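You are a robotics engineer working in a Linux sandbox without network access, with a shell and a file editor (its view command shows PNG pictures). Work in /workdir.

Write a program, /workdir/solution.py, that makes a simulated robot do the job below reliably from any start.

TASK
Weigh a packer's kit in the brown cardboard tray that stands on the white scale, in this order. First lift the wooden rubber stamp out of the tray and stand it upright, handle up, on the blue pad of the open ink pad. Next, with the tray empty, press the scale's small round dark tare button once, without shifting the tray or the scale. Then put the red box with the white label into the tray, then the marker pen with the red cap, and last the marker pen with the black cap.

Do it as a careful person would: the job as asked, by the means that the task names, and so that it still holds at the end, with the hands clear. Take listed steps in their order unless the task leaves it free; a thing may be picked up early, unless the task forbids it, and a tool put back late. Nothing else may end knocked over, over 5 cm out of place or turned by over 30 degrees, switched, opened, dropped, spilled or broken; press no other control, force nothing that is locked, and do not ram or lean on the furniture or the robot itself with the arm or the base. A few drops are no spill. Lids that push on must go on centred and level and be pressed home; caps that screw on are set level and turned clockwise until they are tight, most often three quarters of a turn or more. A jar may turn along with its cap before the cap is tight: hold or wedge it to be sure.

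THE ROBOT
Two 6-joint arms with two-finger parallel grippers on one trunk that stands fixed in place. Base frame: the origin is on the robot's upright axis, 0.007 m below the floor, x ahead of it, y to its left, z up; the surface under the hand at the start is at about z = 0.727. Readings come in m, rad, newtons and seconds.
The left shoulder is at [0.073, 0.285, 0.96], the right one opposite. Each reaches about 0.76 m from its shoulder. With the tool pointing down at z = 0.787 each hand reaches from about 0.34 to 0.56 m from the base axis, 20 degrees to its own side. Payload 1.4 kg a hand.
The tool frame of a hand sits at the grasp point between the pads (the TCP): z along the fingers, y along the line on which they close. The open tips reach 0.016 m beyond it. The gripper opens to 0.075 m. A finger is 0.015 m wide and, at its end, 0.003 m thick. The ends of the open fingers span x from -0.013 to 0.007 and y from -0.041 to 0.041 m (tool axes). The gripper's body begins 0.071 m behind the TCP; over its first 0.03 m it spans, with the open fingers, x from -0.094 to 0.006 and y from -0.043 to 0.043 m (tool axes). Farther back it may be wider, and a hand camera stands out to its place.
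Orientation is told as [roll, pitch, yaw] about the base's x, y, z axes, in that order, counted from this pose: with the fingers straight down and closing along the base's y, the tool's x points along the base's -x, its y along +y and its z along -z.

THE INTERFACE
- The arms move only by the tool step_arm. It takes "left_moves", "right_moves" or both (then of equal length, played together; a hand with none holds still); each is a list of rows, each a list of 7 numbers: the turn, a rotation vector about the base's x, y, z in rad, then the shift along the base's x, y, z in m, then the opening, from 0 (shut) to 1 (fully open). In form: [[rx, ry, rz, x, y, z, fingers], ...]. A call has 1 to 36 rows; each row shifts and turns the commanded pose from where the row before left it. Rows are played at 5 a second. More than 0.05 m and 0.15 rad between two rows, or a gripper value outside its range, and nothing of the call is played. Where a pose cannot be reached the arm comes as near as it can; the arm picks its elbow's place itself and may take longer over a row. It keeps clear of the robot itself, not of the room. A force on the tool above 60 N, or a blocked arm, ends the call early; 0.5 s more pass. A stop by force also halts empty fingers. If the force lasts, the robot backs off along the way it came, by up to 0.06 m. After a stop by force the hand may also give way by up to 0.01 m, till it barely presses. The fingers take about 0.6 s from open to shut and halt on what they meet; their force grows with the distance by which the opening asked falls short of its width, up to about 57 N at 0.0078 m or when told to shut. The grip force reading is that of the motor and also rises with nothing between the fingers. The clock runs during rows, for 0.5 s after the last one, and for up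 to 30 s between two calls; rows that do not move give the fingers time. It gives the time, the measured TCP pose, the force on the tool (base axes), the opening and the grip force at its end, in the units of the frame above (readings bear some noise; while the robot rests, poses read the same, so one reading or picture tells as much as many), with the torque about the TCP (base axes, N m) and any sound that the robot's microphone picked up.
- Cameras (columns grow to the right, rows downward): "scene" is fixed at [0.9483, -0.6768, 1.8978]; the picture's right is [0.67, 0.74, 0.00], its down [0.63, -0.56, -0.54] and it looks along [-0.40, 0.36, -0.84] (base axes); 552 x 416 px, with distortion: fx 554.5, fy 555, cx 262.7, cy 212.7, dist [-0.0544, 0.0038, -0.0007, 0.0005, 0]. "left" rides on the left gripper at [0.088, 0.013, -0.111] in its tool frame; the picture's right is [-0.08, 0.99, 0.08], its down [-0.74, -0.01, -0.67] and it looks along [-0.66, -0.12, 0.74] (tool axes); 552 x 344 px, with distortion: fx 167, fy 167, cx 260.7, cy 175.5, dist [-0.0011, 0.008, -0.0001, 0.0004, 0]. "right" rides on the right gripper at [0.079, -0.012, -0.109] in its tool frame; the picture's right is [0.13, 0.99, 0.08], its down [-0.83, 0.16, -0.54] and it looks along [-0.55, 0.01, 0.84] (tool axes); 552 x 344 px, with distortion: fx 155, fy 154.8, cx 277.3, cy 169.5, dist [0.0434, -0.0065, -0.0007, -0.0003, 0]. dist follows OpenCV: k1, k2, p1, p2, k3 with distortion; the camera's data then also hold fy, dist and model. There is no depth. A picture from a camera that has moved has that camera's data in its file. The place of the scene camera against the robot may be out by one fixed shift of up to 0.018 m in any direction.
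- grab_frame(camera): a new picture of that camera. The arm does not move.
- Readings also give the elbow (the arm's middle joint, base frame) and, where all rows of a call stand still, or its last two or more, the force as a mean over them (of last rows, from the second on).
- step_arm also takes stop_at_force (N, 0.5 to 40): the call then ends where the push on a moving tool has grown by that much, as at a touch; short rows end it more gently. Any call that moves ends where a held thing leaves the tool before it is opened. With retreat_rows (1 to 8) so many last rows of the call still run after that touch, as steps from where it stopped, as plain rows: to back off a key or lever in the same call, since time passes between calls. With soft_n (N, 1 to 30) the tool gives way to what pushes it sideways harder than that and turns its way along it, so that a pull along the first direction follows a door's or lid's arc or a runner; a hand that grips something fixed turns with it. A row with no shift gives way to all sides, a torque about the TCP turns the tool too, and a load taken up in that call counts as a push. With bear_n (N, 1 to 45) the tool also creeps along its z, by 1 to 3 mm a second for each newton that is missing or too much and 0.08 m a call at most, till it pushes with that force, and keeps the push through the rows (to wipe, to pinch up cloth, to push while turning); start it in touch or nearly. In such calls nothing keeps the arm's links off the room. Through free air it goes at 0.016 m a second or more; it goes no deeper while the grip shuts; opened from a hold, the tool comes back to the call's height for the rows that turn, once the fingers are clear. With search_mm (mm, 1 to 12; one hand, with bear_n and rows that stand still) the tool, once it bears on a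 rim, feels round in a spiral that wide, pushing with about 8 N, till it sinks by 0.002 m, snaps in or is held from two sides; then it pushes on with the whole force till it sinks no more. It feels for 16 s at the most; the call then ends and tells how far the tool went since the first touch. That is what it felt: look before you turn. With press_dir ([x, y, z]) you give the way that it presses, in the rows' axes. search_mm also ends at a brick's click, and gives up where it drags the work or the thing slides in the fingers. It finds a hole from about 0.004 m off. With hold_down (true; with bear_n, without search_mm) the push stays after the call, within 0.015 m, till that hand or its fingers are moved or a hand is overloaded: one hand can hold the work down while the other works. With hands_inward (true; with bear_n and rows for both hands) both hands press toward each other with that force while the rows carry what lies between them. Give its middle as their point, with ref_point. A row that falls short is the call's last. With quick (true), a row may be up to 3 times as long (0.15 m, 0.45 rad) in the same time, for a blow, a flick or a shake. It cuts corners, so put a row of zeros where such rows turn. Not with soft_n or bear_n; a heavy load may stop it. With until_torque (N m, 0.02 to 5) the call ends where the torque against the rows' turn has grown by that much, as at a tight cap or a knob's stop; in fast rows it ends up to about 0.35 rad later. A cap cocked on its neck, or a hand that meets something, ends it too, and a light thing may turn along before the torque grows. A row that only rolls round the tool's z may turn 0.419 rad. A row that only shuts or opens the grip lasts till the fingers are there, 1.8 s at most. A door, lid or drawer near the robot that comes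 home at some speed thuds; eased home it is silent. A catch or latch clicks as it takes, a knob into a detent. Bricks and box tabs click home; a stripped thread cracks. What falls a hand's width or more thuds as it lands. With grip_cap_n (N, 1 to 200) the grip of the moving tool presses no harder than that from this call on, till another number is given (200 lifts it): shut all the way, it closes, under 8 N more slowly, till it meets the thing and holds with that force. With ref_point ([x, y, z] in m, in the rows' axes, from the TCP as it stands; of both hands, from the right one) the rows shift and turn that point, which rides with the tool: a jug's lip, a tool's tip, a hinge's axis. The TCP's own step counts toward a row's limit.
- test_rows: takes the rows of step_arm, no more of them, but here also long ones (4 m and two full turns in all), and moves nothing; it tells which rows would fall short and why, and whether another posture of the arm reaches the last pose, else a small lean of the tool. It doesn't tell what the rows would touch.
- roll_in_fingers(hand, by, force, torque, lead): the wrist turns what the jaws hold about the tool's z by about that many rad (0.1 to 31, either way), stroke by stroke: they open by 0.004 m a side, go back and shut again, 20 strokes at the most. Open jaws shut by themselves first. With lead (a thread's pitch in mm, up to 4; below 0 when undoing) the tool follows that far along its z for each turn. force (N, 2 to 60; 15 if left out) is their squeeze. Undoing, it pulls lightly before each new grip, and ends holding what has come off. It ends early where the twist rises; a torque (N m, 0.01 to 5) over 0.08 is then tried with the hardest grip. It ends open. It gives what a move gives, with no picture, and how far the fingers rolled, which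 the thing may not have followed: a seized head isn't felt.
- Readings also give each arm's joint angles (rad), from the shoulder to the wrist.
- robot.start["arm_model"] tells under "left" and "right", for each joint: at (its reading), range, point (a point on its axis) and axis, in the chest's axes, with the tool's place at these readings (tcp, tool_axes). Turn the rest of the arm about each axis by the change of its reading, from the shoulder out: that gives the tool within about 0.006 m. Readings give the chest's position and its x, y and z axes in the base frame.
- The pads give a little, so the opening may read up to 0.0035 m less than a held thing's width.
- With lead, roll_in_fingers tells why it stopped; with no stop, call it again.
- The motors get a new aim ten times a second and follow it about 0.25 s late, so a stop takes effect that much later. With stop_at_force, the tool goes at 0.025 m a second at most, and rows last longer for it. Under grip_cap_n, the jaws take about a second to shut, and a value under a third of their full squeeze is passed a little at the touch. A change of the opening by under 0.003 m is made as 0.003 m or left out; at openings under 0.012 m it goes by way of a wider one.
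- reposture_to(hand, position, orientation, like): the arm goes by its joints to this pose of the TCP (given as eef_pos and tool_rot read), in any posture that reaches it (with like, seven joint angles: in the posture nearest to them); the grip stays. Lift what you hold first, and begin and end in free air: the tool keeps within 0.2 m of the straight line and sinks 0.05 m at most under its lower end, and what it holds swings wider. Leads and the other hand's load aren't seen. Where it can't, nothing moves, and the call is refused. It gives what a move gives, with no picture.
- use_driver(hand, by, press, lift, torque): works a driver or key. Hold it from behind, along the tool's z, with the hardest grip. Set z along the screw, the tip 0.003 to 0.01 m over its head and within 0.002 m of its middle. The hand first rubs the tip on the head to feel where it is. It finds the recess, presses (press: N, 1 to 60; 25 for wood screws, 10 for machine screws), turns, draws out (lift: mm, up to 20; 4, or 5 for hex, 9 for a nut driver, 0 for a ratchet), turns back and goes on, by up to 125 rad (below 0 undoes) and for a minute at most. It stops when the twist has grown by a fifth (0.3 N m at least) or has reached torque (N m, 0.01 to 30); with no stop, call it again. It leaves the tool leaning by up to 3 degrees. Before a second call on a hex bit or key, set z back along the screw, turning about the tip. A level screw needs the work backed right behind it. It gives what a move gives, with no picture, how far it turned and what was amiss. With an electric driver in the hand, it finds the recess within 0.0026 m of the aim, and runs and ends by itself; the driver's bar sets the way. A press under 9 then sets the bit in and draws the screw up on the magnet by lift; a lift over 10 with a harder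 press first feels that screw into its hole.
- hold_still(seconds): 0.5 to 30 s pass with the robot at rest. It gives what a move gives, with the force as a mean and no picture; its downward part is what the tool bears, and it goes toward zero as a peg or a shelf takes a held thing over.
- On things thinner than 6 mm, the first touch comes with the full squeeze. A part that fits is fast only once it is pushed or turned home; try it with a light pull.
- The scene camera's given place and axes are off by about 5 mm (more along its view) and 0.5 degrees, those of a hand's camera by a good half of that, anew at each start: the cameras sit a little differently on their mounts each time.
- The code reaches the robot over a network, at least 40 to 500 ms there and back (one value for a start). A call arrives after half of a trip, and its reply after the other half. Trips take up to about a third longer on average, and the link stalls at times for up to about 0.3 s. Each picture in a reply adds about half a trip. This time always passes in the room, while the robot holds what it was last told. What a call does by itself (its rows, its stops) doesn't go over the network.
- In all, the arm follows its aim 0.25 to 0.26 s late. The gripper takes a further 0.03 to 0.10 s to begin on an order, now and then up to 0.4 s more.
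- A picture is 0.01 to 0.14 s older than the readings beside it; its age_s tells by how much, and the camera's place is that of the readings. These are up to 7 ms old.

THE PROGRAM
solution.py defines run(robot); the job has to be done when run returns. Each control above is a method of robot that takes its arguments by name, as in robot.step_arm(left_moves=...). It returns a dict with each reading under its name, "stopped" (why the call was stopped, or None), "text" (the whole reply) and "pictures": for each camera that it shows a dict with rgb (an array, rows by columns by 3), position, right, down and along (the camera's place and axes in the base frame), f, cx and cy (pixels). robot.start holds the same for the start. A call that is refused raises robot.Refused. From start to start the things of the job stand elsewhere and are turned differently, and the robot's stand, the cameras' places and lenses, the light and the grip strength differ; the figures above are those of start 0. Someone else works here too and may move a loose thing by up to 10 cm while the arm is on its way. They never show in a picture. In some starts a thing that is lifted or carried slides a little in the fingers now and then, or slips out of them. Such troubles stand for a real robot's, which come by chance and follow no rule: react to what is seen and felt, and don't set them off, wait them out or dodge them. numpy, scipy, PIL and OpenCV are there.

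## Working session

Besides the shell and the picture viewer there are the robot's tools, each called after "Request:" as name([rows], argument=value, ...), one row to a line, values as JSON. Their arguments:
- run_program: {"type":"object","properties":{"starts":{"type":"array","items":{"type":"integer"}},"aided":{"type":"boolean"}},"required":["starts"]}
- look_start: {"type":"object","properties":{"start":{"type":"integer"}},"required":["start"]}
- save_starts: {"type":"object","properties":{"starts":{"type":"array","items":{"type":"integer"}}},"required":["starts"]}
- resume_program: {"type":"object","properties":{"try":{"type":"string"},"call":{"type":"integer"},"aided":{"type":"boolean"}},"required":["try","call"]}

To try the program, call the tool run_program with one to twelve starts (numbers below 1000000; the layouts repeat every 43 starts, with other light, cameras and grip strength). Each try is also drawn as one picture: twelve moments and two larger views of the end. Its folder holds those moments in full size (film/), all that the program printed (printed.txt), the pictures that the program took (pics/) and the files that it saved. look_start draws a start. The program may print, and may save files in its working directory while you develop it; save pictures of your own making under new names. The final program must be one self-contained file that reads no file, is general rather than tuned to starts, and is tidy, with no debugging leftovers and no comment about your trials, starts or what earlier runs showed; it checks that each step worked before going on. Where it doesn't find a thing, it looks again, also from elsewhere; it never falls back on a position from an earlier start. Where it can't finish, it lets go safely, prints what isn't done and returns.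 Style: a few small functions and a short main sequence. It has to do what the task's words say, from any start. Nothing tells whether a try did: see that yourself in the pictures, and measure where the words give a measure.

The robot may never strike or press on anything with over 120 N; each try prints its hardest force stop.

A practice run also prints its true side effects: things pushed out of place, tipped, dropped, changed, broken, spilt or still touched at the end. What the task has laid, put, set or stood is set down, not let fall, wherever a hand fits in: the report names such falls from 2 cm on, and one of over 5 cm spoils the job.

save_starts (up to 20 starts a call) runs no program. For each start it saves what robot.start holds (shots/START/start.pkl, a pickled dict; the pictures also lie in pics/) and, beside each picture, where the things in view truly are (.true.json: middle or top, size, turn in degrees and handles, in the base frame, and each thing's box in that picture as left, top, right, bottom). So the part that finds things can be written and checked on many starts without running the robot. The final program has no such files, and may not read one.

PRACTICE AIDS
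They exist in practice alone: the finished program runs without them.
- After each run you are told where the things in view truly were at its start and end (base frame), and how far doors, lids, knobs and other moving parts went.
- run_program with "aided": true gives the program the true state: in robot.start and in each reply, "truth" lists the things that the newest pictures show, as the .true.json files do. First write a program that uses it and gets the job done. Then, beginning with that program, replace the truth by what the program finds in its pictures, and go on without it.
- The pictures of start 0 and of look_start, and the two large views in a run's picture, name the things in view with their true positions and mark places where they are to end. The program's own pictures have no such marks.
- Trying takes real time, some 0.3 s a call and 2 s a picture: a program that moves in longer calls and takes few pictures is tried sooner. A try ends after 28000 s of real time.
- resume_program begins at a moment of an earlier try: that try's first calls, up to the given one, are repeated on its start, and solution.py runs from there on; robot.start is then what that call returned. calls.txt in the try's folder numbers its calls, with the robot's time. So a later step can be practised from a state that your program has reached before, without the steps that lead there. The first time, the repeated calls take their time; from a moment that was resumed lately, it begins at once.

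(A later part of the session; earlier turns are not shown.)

Request:
run_program(starts=[98,141,118,119,120,107,121,122,114,105,144,102])

```text
start 98: the program ran to its end; ended at 479 s after 211 calls; force stops 0; side effects: none; picture: runs/048_start98/film.png
truly, at the start (base frame, m): rubber stamp middle [0.539, -0.07, 0.787], turned 74.0 degrees; ink pad top [0.431, 0.156, 0.74], turned -80.0 degrees; packing scale tare button middle [0.416, -0.091, 0.745], slid to -0.0 (shut 0.0, open 0.002); sealed box of zip bags middle [0.394, -0.347, 0.744], turned 167.0 degrees; packing tray middle [0.539, -0.07, 0.769], turned 74.0 degrees; marker pen middle [0.622, -0.259, 0.735], turned -176.0 degrees; marker pen middle [0.662, 0.055, 0.735], turned -21.0 degrees; ink pad middle [0.467, 0.163, 0.734], turned -80.0 degrees; packing scale middle [0.514, -0.063, 0.735], turned -106.0 degrees
truly, at the end (base frame, m): rubber stamp middle [0.43, 0.156, 0.779], turned 99.0 degrees; ink pad top [0.431, 0.156, 0.74], turned -80.0 degrees; packing scale tare button middle [0.416, -0.091, 0.745], slid to -0.0 (shut 0.0, open 0.002); sealed box of zip bags middle [0.521, -0.066, 0.766], turned 164.0 degrees; packing tray middle [0.538, -0.069, 0.769], turned 73.0 degrees; marker pen middle [0.562, -0.077, 0.756], turned -105.0 degrees; marker pen middle [0.585, -0.086, 0.758], turned -107.0 degrees; ink pad middle [0.467, 0.163, 0.734], turned -80.0 degrees; wooden bench dog middle [0.611, -0.633, 0.749], turned 86.0 degrees
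truly, parts that move: packing scale tare button slides from 0 (shut) to 2 (open) mm: -0 at the start, -0 to 0.9 on the way, -0 at the end
Done.
calls 211 robot time 478.0 cpu 165

start 141: the program ran to its end; ended at 380 s after 178 calls; force stops 0; side effects: none; picture: runs/048_start141/film.png
truly, at the start (base frame, m): rubber stamp middle [0.539, -0.07, 0.787], turned 74.0 degrees; ink pad top [0.431, 0.156, 0.74], turned -80.0 degrees; packing scale tare button middle [0.416, -0.091, 0.745], slid to -0.0 (shut 0.0, open 0.002); sealed box of zip bags middle [0.394, -0.347, 0.744], turned 167.0 degrees; packing tray middle [0.539, -0.07, 0.769], turned 74.0 degrees; marker pen middle [0.622, -0.259, 0.735], turned -176.0 degrees; marker pen middle [0.662, 0.055, 0.735], turned -21.0 degrees; ink pad middle [0.467, 0.163, 0.734], turned -80.0 degrees; packing scale middle [0.514, -0.063, 0.735], turned -106.0 degrees
truly, at the end (base frame, m): rubber stamp middle [0.432, 0.156, 0.779], turned 97.0 degrees; ink pad top [0.431, 0.156, 0.74], turned -80.0 degrees; packing scale tare button middle [0.416, -0.091, 0.745], slid to -0.0 (shut 0.0, open 0.002); sealed box of zip bags middle [0.525, -0.067, 0.766], turned 164.0 degrees; packing tray middle [0.54, -0.072, 0.769], turned 74.0 degrees; marker pen middle [0.57, -0.08, 0.757], turned -107.0 degrees; marker pen middle [0.588, -0.09, 0.758], turned -107.0 degrees; wooden bench dog middle [0.611, -0.633, 0.749], turned 86.0 degrees; ink pad middle [0.467, 0.163, 0.734], turned -80.0 degrees
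truly, parts that move: packing scale tare button slides from 0 (shut) to 2 (open) mm: -0 at the start, -0 to 1 on the way, -0 at the end
STALL 156 [0.9 0.4 0.4 -1.6 2.3 -11.5] [0.01, 0.13, 0.04] 2.8
Done.
calls 178 robot time 375.1 cpu 138

start 118: the program ran to its end; ended at 357 s after 187 calls; force stops 0; side effects: none; picture: runs/048_start118/film.png
truly, at the start (base frame, m): rubber stamp middle [0.426, 0.093, 0.773], turned 104.0 degrees; ink pad top [0.31, 0.261, 0.726], turned -54.0 degrees; packing scale tare button middle [0.331, 0.012, 0.732], slid to -0.0 (shut 0.0, open 0.002); sealed box of zip bags middle [0.485, -0.083, 0.73], turned 67.0 degrees; packing tray middle [0.426, 0.093, 0.755], turned 104.0 degrees; marker pen middle [0.677, -0.128, 0.722], turned 74.0 degrees; marker pen middle [0.643, 0.259, 0.722], turned 15.0 degrees; packing scale middle [0.401, 0.087, 0.721], turned -76.0 degrees; ink pad middle [0.339, 0.282, 0.72], turned -54.0 degrees
truly, at the end (base frame, m): rubber stamp middle [0.311, 0.259, 0.766], turned 126.0 degrees; ink pad top [0.31, 0.261, 0.727], turned -54.0 degrees; packing scale tare button middle [0.331, 0.012, 0.732], slid to -0.0 (shut 0.0, open 0.002); sealed box of zip bags middle [0.412, 0.102, 0.752], turned -162.0 degrees; packing tray middle [0.428, 0.099, 0.755], turned 106.0 degrees; marker pen middle [0.469, 0.113, 0.744], turned 105.0 degrees; marker pen middle [0.48, 0.109, 0.757], turned -75.0 degrees; ink pad middle [0.339, 0.282, 0.721], turned -54.0 degrees; packing scale middle [0.401, 0.087, 0.721], turned -76.0 degrees
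truly, parts that move: packing scale tare button slides from 0 (shut) to 2 (open) mm: -0 at the start, -0 to 1.3 on the way, -0 at the end
Done.
calls 187 robot time 351.8 cpu 102

start 119: the program ran to its end; ended at 355 s after 175 calls; force stops 0; side effects: marker pen was let fall 3 cm into its place; picture: runs/048_start119/film.png
truly, at the start (base frame, m): rubber stamp middle [0.461, 0.027, 0.789], turned 53.0 degrees; ink pad top [0.635, 0.152, 0.742], turned 46.0 degrees; packing scale tare button middle [0.338, 0.05, 0.747], slid to -0.0 (shut 0.0, open 0.002); sealed box of zip bags middle [0.374, -0.122, 0.745], turned 19.0 degrees; packing tray middle [0.461, 0.027, 0.771], turned 53.0 degrees; marker pen middle [0.556, -0.271, 0.737], turned -70.0 degrees; marker pen middle [0.655, -0.023, 0.737], turned -54.0 degrees; packing scale middle [0.44, 0.043, 0.737], turned -127.0 degrees; ink pad middle [0.609, 0.177, 0.736], turned 46.0 degrees
truly, at the end (base frame, m): rubber stamp middle [0.63, 0.151, 0.781], turned 42.0 degrees; ink pad top [0.635, 0.152, 0.742], turned 46.0 degrees; packing scale tare button middle [0.338, 0.05, 0.747], slid to -0.0 (shut 0.0, open 0.002); sealed box of zip bags middle [0.448, 0.041, 0.767], turned -35.0 degrees; packing tray middle [0.463, 0.03, 0.771], turned 55.0 degrees; marker pen middle [0.491, 0.012, 0.758], turned 58.0 degrees; marker pen middle [0.508, 0.003, 0.758], turned 57.0 degrees; wooden bench dog middle [0.321, -0.603, 0.751], turned 51.0 degrees; empty zip bag middle [0.388, -0.663, 0.732]; empty zip bag middle [0.394, -0.666, 0.734]; empty zip bag middle [0.401, -0.661, 0.733]; empty zip bag middle [0.404, -0.669, 0.735]; empty zip bag middle [0.422, -0.666, 0.733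]; empty zip bag middle [0.42, -0.675, 0.735]; empty zip bag middle [0.422, -0.679, 0.736]; empty zip bag middle [0.429, -0.68, 0.734]
truly, parts that move: packing scale tare button slides from 0 (shut) to 2 (open) mm: -0 at the start, -0 to 1.1 on the way, -0 at the end
Done.
calls 175 robot time 346.8 cpu 116

start 120: the program ran to its end; ended at 348 s after 186 calls; force stops 0; side effects: none; picture: runs/048_start120/film.png
truly, at the start (base frame, m): rubber stamp middle [0.444, -0.133, 0.778], turned 89.0 degrees; ink pad top [0.465, 0.222, 0.731], turned 137.0 degrees; packing scale tare button middle [0.331, -0.187, 0.736], slid to -0.0 (shut 0.0, open 0.002); sealed box of zip bags middle [0.348, -0.343, 0.735], turned 118.0 degrees; packing tray middle [0.444, -0.133, 0.76], turned 89.0 degrees; marker pen middle [0.703, -0.268, 0.726], turned -115.0 degrees; marker pen middle [0.687, 0.041, 0.726], turned 68.0 degrees; packing scale middle [0.418, -0.133, 0.726], turned -91.0 degrees; ink pad middle [0.441, 0.195, 0.725], turned 137.0 degrees
truly, at the end (base frame, m): rubber stamp middle [0.472, 0.221, 0.77], turned 138.0 degrees; ink pad top [0.466, 0.222, 0.731], turned 137.0 degrees; packing scale tare button middle [0.331, -0.187, 0.736], slid to -0.0 (shut 0.0, open 0.002); sealed box of zip bags middle [0.43, -0.132, 0.757], turned -180.0 degrees; packing tray middle [0.444, -0.132, 0.76], turned 90.0 degrees; marker pen middle [0.487, -0.133, 0.749], turned -95.0 degrees; marker pen middle [0.474, -0.128, 0.759], turned 89.0 degrees; ink pad middle [0.441, 0.195, 0.725], turned 137.0 degrees; packing scale middle [0.418, -0.133, 0.726], turned -91.0 degrees; wooden bench dog middle [0.657, -0.559, 0.74], turned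 94.0 degrees
truly, parts that move: packing scale tare button slides from 0 (shut) to 2 (open) mm: -0 at the start, -0 to 1.4 on the way, -0 at the end
Done.
calls 186 robot time 340.1 cpu 107

start 107: the program ran to its end; ended at 341 s after 170 calls; force stops 0; side effects: none; picture: runs/048_start107/film.png
truly, at the start (base frame, m): rubber stamp middle [0.441, -0.091, 0.776], turned 81.0 degrees; ink pad top [0.417, 0.105, 0.729], turned -102.0 degrees; packing scale tare button middle [0.322, -0.128, 0.734], slid to -0.0 (shut 0.0, open 0.002); sealed box of zip bags middle [0.294, -0.283, 0.732], turned 84.0 degrees; packing tray middle [0.441, -0.091, 0.758], turned 81.0 degrees; marker pen middle [0.541, -0.39, 0.724], turned 161.0 degrees; marker pen middle [0.577, 0.123, 0.724], turned 111.0 degrees; packing scale middle [0.416, -0.087, 0.724], turned -99.0 degrees; ink pad middle [0.452, 0.098, 0.723], turned -102.0 degrees
truly, at the end (base frame, m): rubber stamp middle [0.417, 0.106, 0.768], turned 78.0 degrees; ink pad top [0.417, 0.105, 0.729], turned -102.0 degrees; packing scale tare button middle [0.322, -0.128, 0.734], slid to -0.0 (shut 0.0, open 0.002); sealed box of zip bags middle [0.422, -0.089, 0.754], turned 173.0 degrees; packing tray middle [0.442, -0.091, 0.758], turned 81.0 degrees; marker pen middle [0.474, -0.097, 0.745], turned -99.0 degrees; marker pen middle [0.494, -0.095, 0.745], turned 82.0 degrees; wooden bench dog middle [0.61, -0.56, 0.738], turned 88.0 degrees
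truly, parts that move: packing scale tare button slides from 0 (shut) to 2 (open) mm: -0 at the start, -0 to 1 on the way, -0 at the end
STALL 153 [0.5 0.4 0.1 -1.9 2.6 -3.8] [-0.1, -0.02, 0.05] 4.4
Done.
calls 170 robot time 333.9 cpu 82

start 121: the program ran to its end; ended at 360 s after 184 calls; force stops 0; side effects: none; picture: runs/048_start121/film.png
truly, at the start (base frame, m): rubber stamp middle [0.55, -0.045, 0.778], turned 82.0 degrees; ink pad top [0.401, 0.211, 0.731], turned -111.0 degrees; packing scale tare button middle [0.431, -0.083, 0.736], slid to -0.0 (shut 0.0, open 0.002); sealed box of zip bags middle [0.393, -0.266, 0.734], turned -20.0 degrees; packing tray middle [0.55, -0.045, 0.76], turned 82.0 degrees; marker pen middle [0.794, -0.307, 0.726], turned 52.0 degrees; marker pen middle [0.669, 0.193, 0.726], turned 75.0 degrees; ink pad middle [0.435, 0.198, 0.725], turned -111.0 degrees; packing scale middle [0.524, -0.041, 0.726], turned -98.0 degrees
truly, at the end (base frame, m): rubber stamp middle [0.405, 0.211, 0.77], turned 69.0 degrees; ink pad top [0.401, 0.211, 0.731], turned -111.0 degrees; packing scale tare button middle [0.431, -0.083, 0.736], slid to -0.0 (shut 0.0, open 0.002); sealed box of zip bags middle [0.534, -0.033, 0.756], turned -5.0 degrees; packing tray middle [0.55, -0.034, 0.76], turned 85.0 degrees; marker pen middle [0.593, -0.038, 0.748], turned 84.0 degrees; marker pen middle [0.603, -0.035, 0.76], turned 86.0 degrees; ink pad middle [0.435, 0.198, 0.725], turned -111.0 degrees; wooden bench dog middle [0.599, -0.612, 0.74], turned 88.0 degrees
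truly, parts that move: packing scale tare button slides from 0 (shut) to 2 (open) mm: -0 at the start, -0 to 1.3 on the way, -0 at the end
Done.
calls 184 robot time 351.6 cpu 106

start 122: the program ran to its end; ended at 393 s after 206 calls; force stops 0; side effects: none; picture: runs/048_start122/film.png
truly, at the start (base frame, m): rubber stamp middle [0.45, -0.214, 0.771], turned 93.0 degrees; ink pad top [0.435, 0.076, 0.724], turned -64.0 degrees; packing scale tare button middle [0.34, -0.274, 0.729], slid to -0.0 (shut 0.0, open 0.002); sealed box of zip bags middle [0.3, -0.392, 0.728], turned 38.0 degrees; packing tray middle [0.45, -0.214, 0.753], turned 93.0 degrees; marker pen middle [0.635, -0.408, 0.719], turned 53.0 degrees; marker pen middle [0.708, 0.015, 0.719], turned -71.0 degrees; packing scale middle [0.424, -0.216, 0.719], turned -87.0 degrees; ink pad middle [0.467, 0.092, 0.718], turned -64.0 degrees
truly, at the end (base frame, m): rubber stamp middle [0.438, 0.078, 0.763], turned 116.0 degrees; ink pad top [0.435, 0.076, 0.724], turned -64.0 degrees; packing scale tare button middle [0.34, -0.274, 0.729], slid to -0.0 (shut 0.0, open 0.002); sealed box of zip bags middle [0.468, -0.213, 0.75], turned 1.0 degrees; packing tray middle [0.449, -0.212, 0.753], turned 90.0 degrees; marker pen middle [0.397, -0.211, 0.741], turned 89.0 degrees; marker pen middle [0.422, -0.215, 0.742], turned -89.0 degrees; packing scale middle [0.424, -0.216, 0.719], turned -87.0 degrees; wooden bench dog middle [0.605, -0.616, 0.733], turned 86.0 degrees
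truly, parts that move: packing scale tare button slides from 0 (shut) to 2 (open) mm: -0 at the start, -0 to 2 on the way, -0 at the end
Another go is needed: the red pen has moved.
Done.
calls 206 robot time 388.9 cpu 119

start 114: the program ran to its end; ended at 476 s after 189 calls; force stops 0; side effects: none; picture: runs/048_start114/film.png
truly, at the start (base frame, m): rubber stamp middle [0.535, -0.018, 0.773], turned 98.0 degrees; ink pad top [0.464, 0.18, 0.726], turned -42.0 degrees; packing scale tare button middle [0.432, -0.088, 0.731], slid to -0.0 (shut 0.0, open 0.002); sealed box of zip bags middle [0.406, -0.207, 0.729], turned -136.0 degrees; packing tray middle [0.535, -0.018, 0.755], turned 98.0 degrees; marker pen middle [0.733, -0.226, 0.721], turned 146.0 degrees; marker pen middle [0.738, 0.221, 0.721], turned -155.0 degrees; packing scale middle [0.509, -0.021, 0.721], turned -82.0 degrees; ink pad middle [0.488, 0.207, 0.72], turned -42.0 degrees
truly, at the end (base frame, m): rubber stamp middle [0.468, 0.177, 0.765], turned 139.0 degrees; ink pad top [0.464, 0.18, 0.726], turned -42.0 degrees; packing scale tare button middle [0.432, -0.088, 0.731], slid to -0.0 (shut 0.0, open 0.002); sealed box of zip bags middle [0.514, -0.014, 0.751], turned -171.0 degrees; packing tray middle [0.532, -0.011, 0.755], turned 100.0 degrees; marker pen middle [0.577, -0.005, 0.743], turned -81.0 degrees; marker pen middle [0.557, -0.003, 0.744], turned 97.0 degrees; ink pad middle [0.488, 0.207, 0.72], turned -42.0 degrees; wooden bench dog middle [0.641, -0.601, 0.735], turned 89.0 degrees
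truly, parts that move: packing scale tare button slides from 0 (shut) to 2 (open) mm: -0 at the start, -0 to 1 on the way, -0 at the end
Done.
calls 189 robot time 459.6 cpu 138

start 105: the program ran to its end; ended at 413 s after 174 calls; force stops 0; side effects: none; picture: runs/048_start105/film.png
truly, at the start (base frame, m): rubber stamp middle [0.451, 0.035, 0.787], turned 83.0 degrees; ink pad top [0.475, 0.256, 0.74], turned 96.0 degrees; packing scale tare button middle [0.333, -0.007, 0.745], slid to -0.0 (shut 0.0, open 0.002); sealed box of zip bags middle [0.357, -0.164, 0.743], turned -139.0 degrees; packing tray middle [0.451, 0.035, 0.769], turned 83.0 degrees; marker pen middle [0.656, -0.267, 0.735], turned 145.0 degrees; marker pen middle [0.679, 0.101, 0.735], turned -159.0 degrees; packing scale middle [0.425, 0.038, 0.735], turned -97.0 degrees; ink pad middle [0.439, 0.252, 0.734], turned 96.0 degrees
truly, at the end (base frame, m): rubber stamp middle [0.477, 0.255, 0.779], turned 95.0 degrees; ink pad top [0.475, 0.256, 0.74], turned 96.0 degrees; packing scale tare button middle [0.333, -0.007, 0.745], slid to -0.0 (shut 0.0, open 0.002); sealed box of zip bags middle [0.432, 0.038, 0.765], turned -7.0 degrees; packing tray middle [0.452, 0.035, 0.769], turned 85.0 degrees; marker pen middle [0.495, 0.032, 0.756], turned -97.0 degrees; marker pen middle [0.476, 0.037, 0.758], turned 82.0 degrees; ink pad middle [0.439, 0.252, 0.734], turned 96.0 degrees; wooden bench dog middle [0.565, -0.648, 0.749], turned 83.0 degrees
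truly, parts that move: packing scale tare button slides from 0 (shut) to 2 (open) mm: -0 at the start, -0 to 1.2 on the way, -0 at the end
Done.
calls 174 robot time 406.0 cpu 133

start 144: the program ran to its end; ended at 487 s after 223 calls; force stops 0; side effects: none; picture: runs/048_start144/film.png
truly, at the start (base frame, m): rubber stamp middle [0.477, 0.029, 0.788], turned 49.0 degrees; ink pad top [0.53, 0.242, 0.741], turned -10.0 degrees; packing scale tare button middle [0.356, 0.06, 0.746], slid to -0.0 (shut 0.0, open 0.002); sealed box of zip bags middle [0.239, -0.147, 0.745], turned 109.0 degrees; packing tray middle [0.477, 0.029, 0.77], turned 49.0 degrees; marker pen middle [0.554, -0.253, 0.736], turned 65.0 degrees; marker pen middle [0.694, 0.005, 0.736], turned 145.0 degrees; packing scale middle [0.457, 0.046, 0.736], turned -131.0 degrees; ink pad middle [0.536, 0.278, 0.735], turned -10.0 degrees; wooden bench dog middle [0.271, -0.492, 0.75], turned 49.0 degrees
truly, at the end (base frame, m): rubber stamp middle [0.532, 0.242, 0.78], turned -10.0 degrees; ink pad top [0.53, 0.242, 0.741], turned -10.0 degrees; packing scale tare button middle [0.356, 0.06, 0.746], slid to -0.0 (shut 0.0, open 0.002); sealed box of zip bags middle [0.463, 0.041, 0.767], turned -41.0 degrees; packing tray middle [0.476, 0.029, 0.77], turned 49.0 degrees; marker pen middle [0.518, -0.001, 0.758], turned 51.0 degrees; marker pen middle [0.497, 0.008, 0.757], turned -129.0 degrees; wooden bench dog middle [0.271, -0.492, 0.75], turned 49.0 degrees; empty zip bag middle [0.335, -0.555, 0.731]; empty zip bag middle [0.341, -0.558, 0.733]; empty zip bag middle [0.348, -0.553, 0.732]; empty zip bag middle [0.351, -0.562, 0.735]; empty zip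 bag middle [0.369, -0.56, 0.732]; empty zip bag middle [0.367, -0.568, 0.734]; empty zip bag middle [0.369, -0.572, 0.735]; cotton swab middle [0.318, -0.647, 0.772], turned 179.0 degrees
truly, parts that move: packing scale tare button slides from 0 (shut) to 2 (open) mm: -0 at the start, -0 to 1.3 on the way, -0 at the end
Another go is needed: no hand could take the black pen where it lay.
Done.
calls 223 robot time 478.5 cpu 154

start 102: the program ran to its end; ended at 466 s after 197 calls; force stops 0; side effects: none; picture: runs/048_start102/film.png
truly, at the start (base frame, m): rubber stamp middle [0.395, -0.065, 0.776], turned 95.0 degrees; ink pad top [0.358, 0.127, 0.729], turned -7.0 degrees; packing scale tare button middle [0.288, -0.13, 0.734], slid to -0.0 (shut 0.0, open 0.002); sealed box of zip bags middle [0.25, -0.275, 0.732], turned -124.0 degrees; packing tray middle [0.395, -0.065, 0.758], turned 95.0 degrees; marker pen middle [0.57, -0.222, 0.724], turned -11.0 degrees; marker pen middle [0.556, 0.061, 0.724], turned -49.0 degrees; ink pad middle [0.363, 0.163, 0.723], turned -7.0 degrees; packing scale middle [0.369, -0.068, 0.724], turned -85.0 degrees
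truly, at the end (base frame, m): rubber stamp middle [0.356, 0.125, 0.768], turned 172.0 degrees; ink pad top [0.358, 0.127, 0.729], turned -7.0 degrees; packing scale tare button middle [0.288, -0.13, 0.734], slid to -0.0 (shut 0.0, open 0.002); sealed box of zip bags middle [0.41, -0.063, 0.754], turned -175.0 degrees; packing tray middle [0.396, -0.066, 0.758], turned 95.0 degrees; marker pen middle [0.355, -0.072, 0.746], turned 94.0 degrees; marker pen middle [0.366, -0.071, 0.758], turned -85.0 degrees; wooden bench dog middle [0.578, -0.598, 0.738], turned 89.0 degrees; ink pad middle [0.363, 0.163, 0.723], turned -7.0 degrees
truly, parts that move: packing scale tare button slides from 0 (shut) to 2 (open) mm: -0 at the start, -0 to 1.6 on the way, -0 at the end
Another go is needed: the red pen has moved.
Done.
calls 197 robot time 460.9 cpu 161
```

```bash
cd /workdir && awk 'length>120 {print FILENAME": "FNR": "length}' src/*.py; wc -l src/*.py; cat dev/build.sh; diff -r src /tmp/src_048 && echo same
```

```text
   59 src/a_geometry.py
  126 src/b_shapes.py
  135 src/c_view.py
  111 src/d_find.py
   45 src/e_kin.py
  147 src/f_hand.py
  196 src/g_bench.py
  178 src/h_plan.py
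  308 src/i_job.py
 1305 total
#!/bin/bash
cd /workdir; if [ "$1" = final ]; then cat src/*.py > solution.py; else cat src/*.py dev/tail.py > solution.py; fi; python -m pyflakes solution.py 2>/dev/null; python -c "import solution"; rm -rf __pycache__
same
```

```bash
cd /workdir && cat src/a_geometry.py src/b_shapes.py src/c_view.py
```

```text
"""Weigh a packer's kit: stamp onto the ink pad, tare, then box and pens into the tray."""
from contextlib import contextmanager, suppress
from functools import lru_cache
from itertools import product

import cv2
import numpy as np
from scipy.ndimage import gaussian_filter1d
from scipy.spatial import ConvexHull
from scipy.spatial.transform import Rotation

# ---------------------------------------------------------------- poses (4 x 4, metres)

UP = np.array([0.0, 0.0, 1.0])
FINGERS_DOWN = np.diag([-1.0, 1.0, -1.0, 1.0])


def pose_of(position=(0, 0, 0), axes=np.eye(3)):
    pose = np.eye(4)
    pose[:3, :3], pose[:3, 3] = axes, position
    return pose


def shift(x=0.0, y=0.0, z=0.0):
    return pose_of((x, y, z))


def turn(axes, degrees):
    return pose_of(axes=Rotation.from_euler(axes, degrees, degrees=True).as_matrix())


def inverse(pose):
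    return np.linalg.inv(pose)


def carried(pose, points):
    return np.asarray(points) @ pose[:3, :3].T + pose[:3, 3]


def unit(vectors):
    return vectors / (np.linalg.norm(vectors, axis=-1, keepdims=True) + 1e-12)


def twist_between(start, end):
    """Rotation vector and shift, in base axes, that lead from one pose to the other."""
    spin = Rotation.from_matrix(end[:3, :3] @ start[:3, :3].T).as_rotvec()
    return np.concatenate([spin, end[:3, 3] - start[:3, 3]])


def is_near(pose, other, distance, degrees):
    angle, length = np.linalg.norm(twist_between(pose, other).reshape(2, 3), axis=1)
    return length < distance and angle < np.radians(degrees)


def twisted(poses, twist):
    moved = np.array(poses)
    moved[..., :3, :3] = Rotation.from_rotvec(twist[:3]).as_matrix() @ moved[..., :3, :3]
    moved[..., :3, 3] += twist[3:]
    return moved


# ---------------------------------------------------------------- what the things look like

# Colours as multiples of the table's red, green and blue.
COLOURS = {"table": (1.0, 1.0, 1.0), "white": (1.35, 1.38, 1.26), "dark": (0.35, 0.35, 0.35),
           "red": (1.1, 0.42, 0.43), "blue": (0.35, 0.5, 0.82), "brown": (0.65, 0.5, 0.32),
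           "wood": (0.9, 0.7, 0.42), "shaded wood": (0.45, 0.32, 0.19), "inky": (0.26, 0.28, 0.36)}
COLOUR_NAMES = list(COLOURS)
PALETTE = np.array(list(COLOURS.values()))


class Part:
    """A convex piece of one colour, given by its corner points in millimetres."""

    def __init__(self, colour, points, trust=1.0):
        hull = ConvexHull(np.asarray(points, float) / 1000)
        self.colour, self.trust = COLOUR_NAMES.index(colour), trust
        self.points = hull.points[hull.vertices]
        self.planes = np.unique(hull.equations.round(7), axis=0)
        self.facets = hull.points[hull.simplices]


def block(xs, ys, zs):
    return list(product(xs, ys, zs))


def lathe(profile, x=0, y=0, sides=16):
    """Points of an upright round body from its (height, radius) pairs."""
    angles = np.arange(sides) * 2 * np.pi / sides
    return np.array([(x + r * np.cos(a), y + r * np.sin(a), z) for z, r in profile for a in angles])


def pen_parts(colour):
    """A marker along x: its plug, barrel, cap and the cap's clip."""
    pieces = [(colour, [(-67.5, 8), (-60, 8)], 1.0), ("white", [(-60, 8.5), (18, 8.5)], 0.5),
              (colour, [(18, 9.25), (63, 9.3), (67.3, 7)], 0.7)]
    return [*(Part(shade, lathe(profile)[:, [2, 0, 1]], trust) for shade, profile, trust in pieces),
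            Part(colour, block((22, 62), (-10.5, -8), (-3, 0)), 0.15)]


def finger_parts(side):
    """One finger in tool axes, with its gripping face at y = 0."""
    sections = [(12.8, -4.5, -0.6, 2.0), (-13.3, -27, 0.1, 6.4), (-50, -59, 2.5, 21.5), (-68, -90, 2, 26)]
    rings = [block((back, 8), (side * inner, side * outer), (z,)) for z, back, inner, outer in sections]
    return [Part("dark", a + b, trust) for a, b, trust in zip(rings, rings[1:], (1, 1, 0))]


RUBBER = block((-29, 29), (-13, 13), (-39, -36))
MOUNT = block((-30.5, 30.5), (-14.5, 14.5), (-36, -23.1))
NECK = lathe([(-23, 7.5), (10, 9)])
KNOB = [(23 + 16.3 * np.sin(angle), 16.3 * np.cos(angle)) for angle in np.linspace(-1.1, 1.4, 7)]
SHAPES = {
    "scale": [Part("white", np.vstack([lathe([(-6, 20), (0, 20)], x, y, 24)
                                       for x in (-65, 65) for y in (-64, 116)]), 0.4),
              Part("dark", lathe([(0, 9), (1.5, 9)], -56, 112))],
    "tray": [Part("brown", block(xs, ys, zs)) for xs, ys, zs in [
        ((-75, 75), (-65, 65), (0, 3)),
        ((-75, -72), (-65, 65), (0, 50)), ((72, 75), (-65, 65), (0, 50)),
        ((-75, 75), (-65, -62), (0, 50)), ((-75, 75), (62, 65), (0, 50))]],
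    "stamp": [Part("shaded wood", RUBBER, 0), Part("shaded wood", MOUNT, 0.15), Part("shaded wood", NECK, 0.1),
              Part("wood", block((-30.5, 30.5), (-14.5, 14.5), (-23.2, -23)), 0.5), Part("wood", lathe(KNOB), 0.3)],
    "lying stamp": [Part("dark", RUBBER, 0.1), Part("shaded wood", MOUNT, 0.1), Part("wood", NECK, 0.2),
                    Part("wood", block((-30.5, 30.5), (14.4, 14.6), (-36, -23)), 0.5),
                    Part("wood", lathe([(-4, 7.5), *KNOB]), 0.4)],
    "ink pad": [Part("inky", block((-55, 55), (-36, 36), (-14, -0.2)), 0.3),
                Part("inky", block((-55, 55), (36, 108.5), (-14, -7)), 0.3),
                Part("blue", block((-50.3, 50.3), (-31.4, 31.4), (-0.2, 0)))],
    "box": [Part("red", block((-35, 35), (-60, 60), (-17.5, 16.9))),
            Part("white", block((-35, 35), (-60, 14.7), (16.8, 17)))],
    "red pen": pen_parts("red"),
    "black pen": pen_parts("dark"),
    "finger +": finger_parts(1),
    "finger -": finger_parts(-1),
    "palm": [Part("dark", block((-94, 8), (-50, 50), (-150, -60)), 0)],
    "trunk": [Part("dark", block((-100, 160), (-440, 440), (-400, -75)), 0)],
    "table": [Part("table", block((-2000, 2000), (-2000, 2000), (-500, 0)), 0)],
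}

TO_CARRY = ("stamp", "box", "red pen", "black pen")


def looks(name, pose):
    """A thing's parts as they show: the light falls on other faces of the stamp once it has toppled."""
    return SHAPES["lying stamp" if name == "stamp" and pose[2, 2] < 0.6 else name]


def without(things, name):
    return {other: pose for other, pose in things.items() if other != name}


@lru_cache
def skin(name):
    """Points spread over a thing's edges and faces."""
    facets = np.vstack([part.facets for part in SHAPES[name]])
    points = np.linspace(facets, np.roll(facets, 1, 1), 30).reshape(-1, 3)
    return points[np.unique((points / 0.006).round(), axis=0, return_index=True)[1]]


def core(name, pose):
    """Some hundred points well inside a thing's outline."""
    return carried(pose, 0.6 * skin(name)[::len(skin(name)) // 150 + 1])


def hand_skin(gap):
    """Points along the edges of the fingers, the gripper's body and the hand camera, in tool axes."""
    wide = max(500 * gap + 28, 50)
    corners = [[(x, y * wide, -62) for x, y in ((10, -1), (10, 1), (-110, 1), (-110, -1), (10, -1), (-110, 1))],
               [(60, -40, -110), (104, -40, -86), (104, 40, -86), (60, 40, -110)],
               [(104, -40, -86), (108, -40, -125), (108, 40, -125), (104, 40, -86)]]
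    for side, share in product((1, -1), np.linspace(0, 1, 4)):
        corners.append([(8 - share * broad, side * (500 * gap + thick), z)
                        for z, broad, thick in ((16, 15, 3.5), (-13, 43, 8), (-50, 76, 23), (-62, 103, 27))])
    return np.vstack([np.linspace(a, b, int(np.linalg.norm(np.subtract(a, b)) / 4) + 2)
                      for line in corners for a, b in zip(line, line[1:])]) / 1000


def clearance(points, things):
    """The least distance from the points to the things, up to 5 cm; below zero where they overlap."""
    least = 0.05
    for name, pose in things.items():
        local = carried(inverse(pose), points)
        for part in SHAPES[name]:
            near = local[np.maximum(part.points.min(0) - local, local - part.points.max(0)).max(1) < least]
            least = (near @ part.planes[:, :3].T + part.planes[:, 3]).max(1).min(initial=least)
    return least


# ---------------------------------------------------------------- seeing


def first_hits(eye, directions, things):
    """Distance and colour of the nearest of the things along each ray."""
    depth, colour = np.full(len(directions), np.inf), np.zeros(len(directions), int)
    for name, pose in things.items():
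        origin, local = carried(inverse(pose), eye), directions @ pose[:3, :3]
        for part in looks(name, pose):
            middle = part.points.mean(0)
            radius = np.linalg.norm(part.points - middle, axis=1).max()
            near = np.flatnonzero(local @ (middle - origin) >=
                                  np.sqrt(max(np.sum((middle - origin) ** 2) - radius ** 2, 0)))
            slope = local[near] @ part.planes[:, :3].T + 1e-12
            reach = -(part.planes[:, :3] @ origin + part.planes[:, 3]) / slope
            enter = np.where(slope < 0, reach, 0).max(1)
            hit = (enter < np.where(slope > 0, reach, np.inf).min(1)) & (enter < depth[near])
            depth[near[hit]], colour[near[hit]] = enter[hit], part.colour
    return depth, colour


class View:
    """A picture with its lens; its pose is the camera's, and is improved by fitting."""

    def __init__(self, picture):
        axes = np.column_stack([picture["right"], picture["down"], picture["along"]])
        self.pose = pose_of(picture["position"], Rotation.from_matrix(axes).as_matrix())
        self.focal = np.array([picture["f"], picture.get("fy", picture["f"])])
        self.centre = np.array([picture["cx"], picture["cy"]])
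        k1, k2, p1, p2, k3 = picture.get("dist", np.zeros(5))
        self.radial, self.tangential = np.poly1d([k3, k2, k1, 1]), np.array([p2, p1])
        radii = np.linspace(0, 2.3, 100)
        self.widest = radii[np.argmax(radii * self.radial(radii ** 2))]  # beyond it the lens model folds back
        self.image = np.asarray(picture["rgb"], np.float32)

    @property
    def eye(self):
        return self.pose[:3, 3]

    def project(self, points):
        local = carried(inverse(self.pose), points)
        flat = local[..., :2] / np.maximum(local[..., 2:], 1e-4)
        square = np.minimum(np.sum(flat ** 2, -1, keepdims=True), self.widest ** 2)
        scale = self.radial(square) + np.clip(2 * flat @ self.tangential, -0.1, 0.1)[..., None]
        return (flat * scale + self.tangential * square) * self.focal + self.centre

    def shows(self, pixels):
        return ((pixels > 2) & (pixels < np.array(self.image.shape[1::-1]) - 3)).all(-1)

    def colours(self, pixels):
        return cv2.remap(self.image, pixels.astype(np.float32), None, cv2.INTER_LINEAR,
                         borderMode=cv2.BORDER_REPLICATE)

    def balance(self, middle, things):
        """Scale the colours so that the bare table round a point reads (1, 1, 1)."""
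        points = level_grid(middle, 0.3, 0.01).reshape(-1, 3)
        pixels = self.project(points)
        bare = self.shows(pixels) & np.isinf(first_hits(self.eye, unit(points - self.eye), things)[0])
        samples = self.colours(pixels[None, bare])[0] if bare.sum() > 50 else self.image.reshape(-1, 3)
        light = samples.sum(1)
        self.image = self.image / np.median(samples[light >= 0.55 * np.percentile(light, 80)], axis=0)


def level_grid(middle, reach, cell):
    steps = np.arange(-round(reach / cell), round(reach / cell) + 1) * cell
    x, y = np.meshgrid(steps, steps)
    return middle + np.dstack([x, y, 0 * x])


def part_outline(view, corners):
    """Points spread along a convex part's silhouette, with the outward direction at each."""
    local = carried(inverse(view.pose), corners)
    flat = (local[:, :2] / np.maximum(local[:, 2:], 0.005) * view.focal).astype(np.float32)
    ring = cv2.convexHull(flat, returnPoints=False)[:, 0]
    ring = np.append(ring, ring[0])
    travelled = np.append(0, np.cumsum(np.linalg.norm(np.diff(flat[ring], axis=0), axis=1).clip(0, 300)))
    marks = np.arange(1, travelled[-1], 2.5)
    edge = np.searchsorted(travelled, marks) - 1
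    start, along = corners[ring[edge]], np.diff(corners[ring], axis=0)[edge]
    points = start + along * ((marks - travelled[edge]) / np.diff(travelled)[edge])[:, None]
    outward = unit(np.cross(along, points - view.eye))
    return points, outward * np.sign(np.sum(outward * (points - corners.mean(0)), 1))[:, None]


def visible_edges(view, name, things):
    """A thing's unhidden colour borders: points, outward directions, inner and outer colours, trust."""
    parts = looks(name, things[name])
    outlines = [part_outline(view, carried(things[name], part.points)) for part in parts]
    points, outward = (np.vstack(column) for column in zip(*outlines))
    trust = np.repeat([part.trust for part in parts], [len(p) for p, _ in outlines])
    distance = np.linalg.norm(points - view.eye, axis=1)
    pixel = outward * distance[:, None] / view.focal[0]
    probes = np.vstack([points + step * pixel for step in (-2, -0.3, 0.3, 2)])
    depth, colour = (a.reshape(4, -1) for a in first_hits(view.eye, unit(probes - view.eye), things))
    keep = ((colour[0] == colour[1]) & (colour[1] != colour[2]) & (colour[2] == colour[3])
            & (depth[2] > distance - 0.004) & (trust > 0) & view.shows(view.project(points)))
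    return points[keep], outward[keep], PALETTE[colour[1, keep]], PALETTE[colour[2, keep]], trust[keep]


def hue(colours):
    """How much redder than green, and how much greener than blue, balanced colours are."""
    tint = -np.diff(np.log(colours + 0.02), axis=-1)
    return tint / np.maximum(np.linalg.norm(tint, axis=-1, keepdims=True) / 0.7, 1)


def edge_misses(view, name, things, reach):
    """How many pixels outward each border is really seen, and pixels per metre of its motion."""
    points, outward, inner, outer, trust = visible_edges(view, name, things)
    if not len(points):
        return points, outward, trust, trust
    pixels = view.project(points)
    along = unit(view.project(points + 1e-4 * unit(np.cross(outward, points - view.eye))) - pixels)
    moved = (view.project(points + 1e-4 * outward) - pixels) / 1e-4
    across = moved - along * np.sum(moved * along, 1, keepdims=True)
    steps = np.arange(-reach - 3, reach + 3.1, 0.5)
    profile = view.colours(pixels[:, None] + steps[:, None] * unit(across)[:, None])
    contrast = inner - outer
    key = contrast - 0.85 * contrast.mean(1, keepdims=True)  # shade changes brightness, not hue
    level = np.einsum("nsc,nc->ns", profile, key / np.sum(key * contrast, 1, keepdims=True))
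    fall = -gaussian_filter1d(level, 1.5, order=1, mode="nearest")
    wrong_hue = sum(np.sum((np.roll(hue(profile), side, 1) - hue(colour)[:, None]) ** 2, -1)
                    for side, colour in ((4, inner), (-4, outer)))
    likely = np.minimum(1.5 * np.exp(-wrong_hue / 0.15), 1)
    rows = np.arange(len(points))
    best = np.argmax((np.tanh(fall / 0.2) * likely * np.exp(-0.5 * (steps / reach) ** 2))[:, 4:-4], 1) + 4
    for _ in range(2):
        best += np.argmax([fall[rows, best + k] for k in (-1, 0, 1)], 0) - 1
    before, peak, after = (fall[rows, best + k] for k in (-1, 0, 1))
    miss = steps[best] + np.clip(0.25 * (after - before) / (2 * peak - before - after + 1e-9), -0.5, 0.5)
    light = np.clip(profile[rows, best].sum(1) / (inner + outer).sum(1) * 2.5, 0.4, 1)
    sharp = np.clip(peak / (0.06 * light) - 0.2, 0, 1) * (peak >= np.maximum(before, after))
    weight = trust * likely[rows, best] * sharp
    return points, outward * np.linalg.norm(across, axis=1, keepdims=True), miss, weight
```

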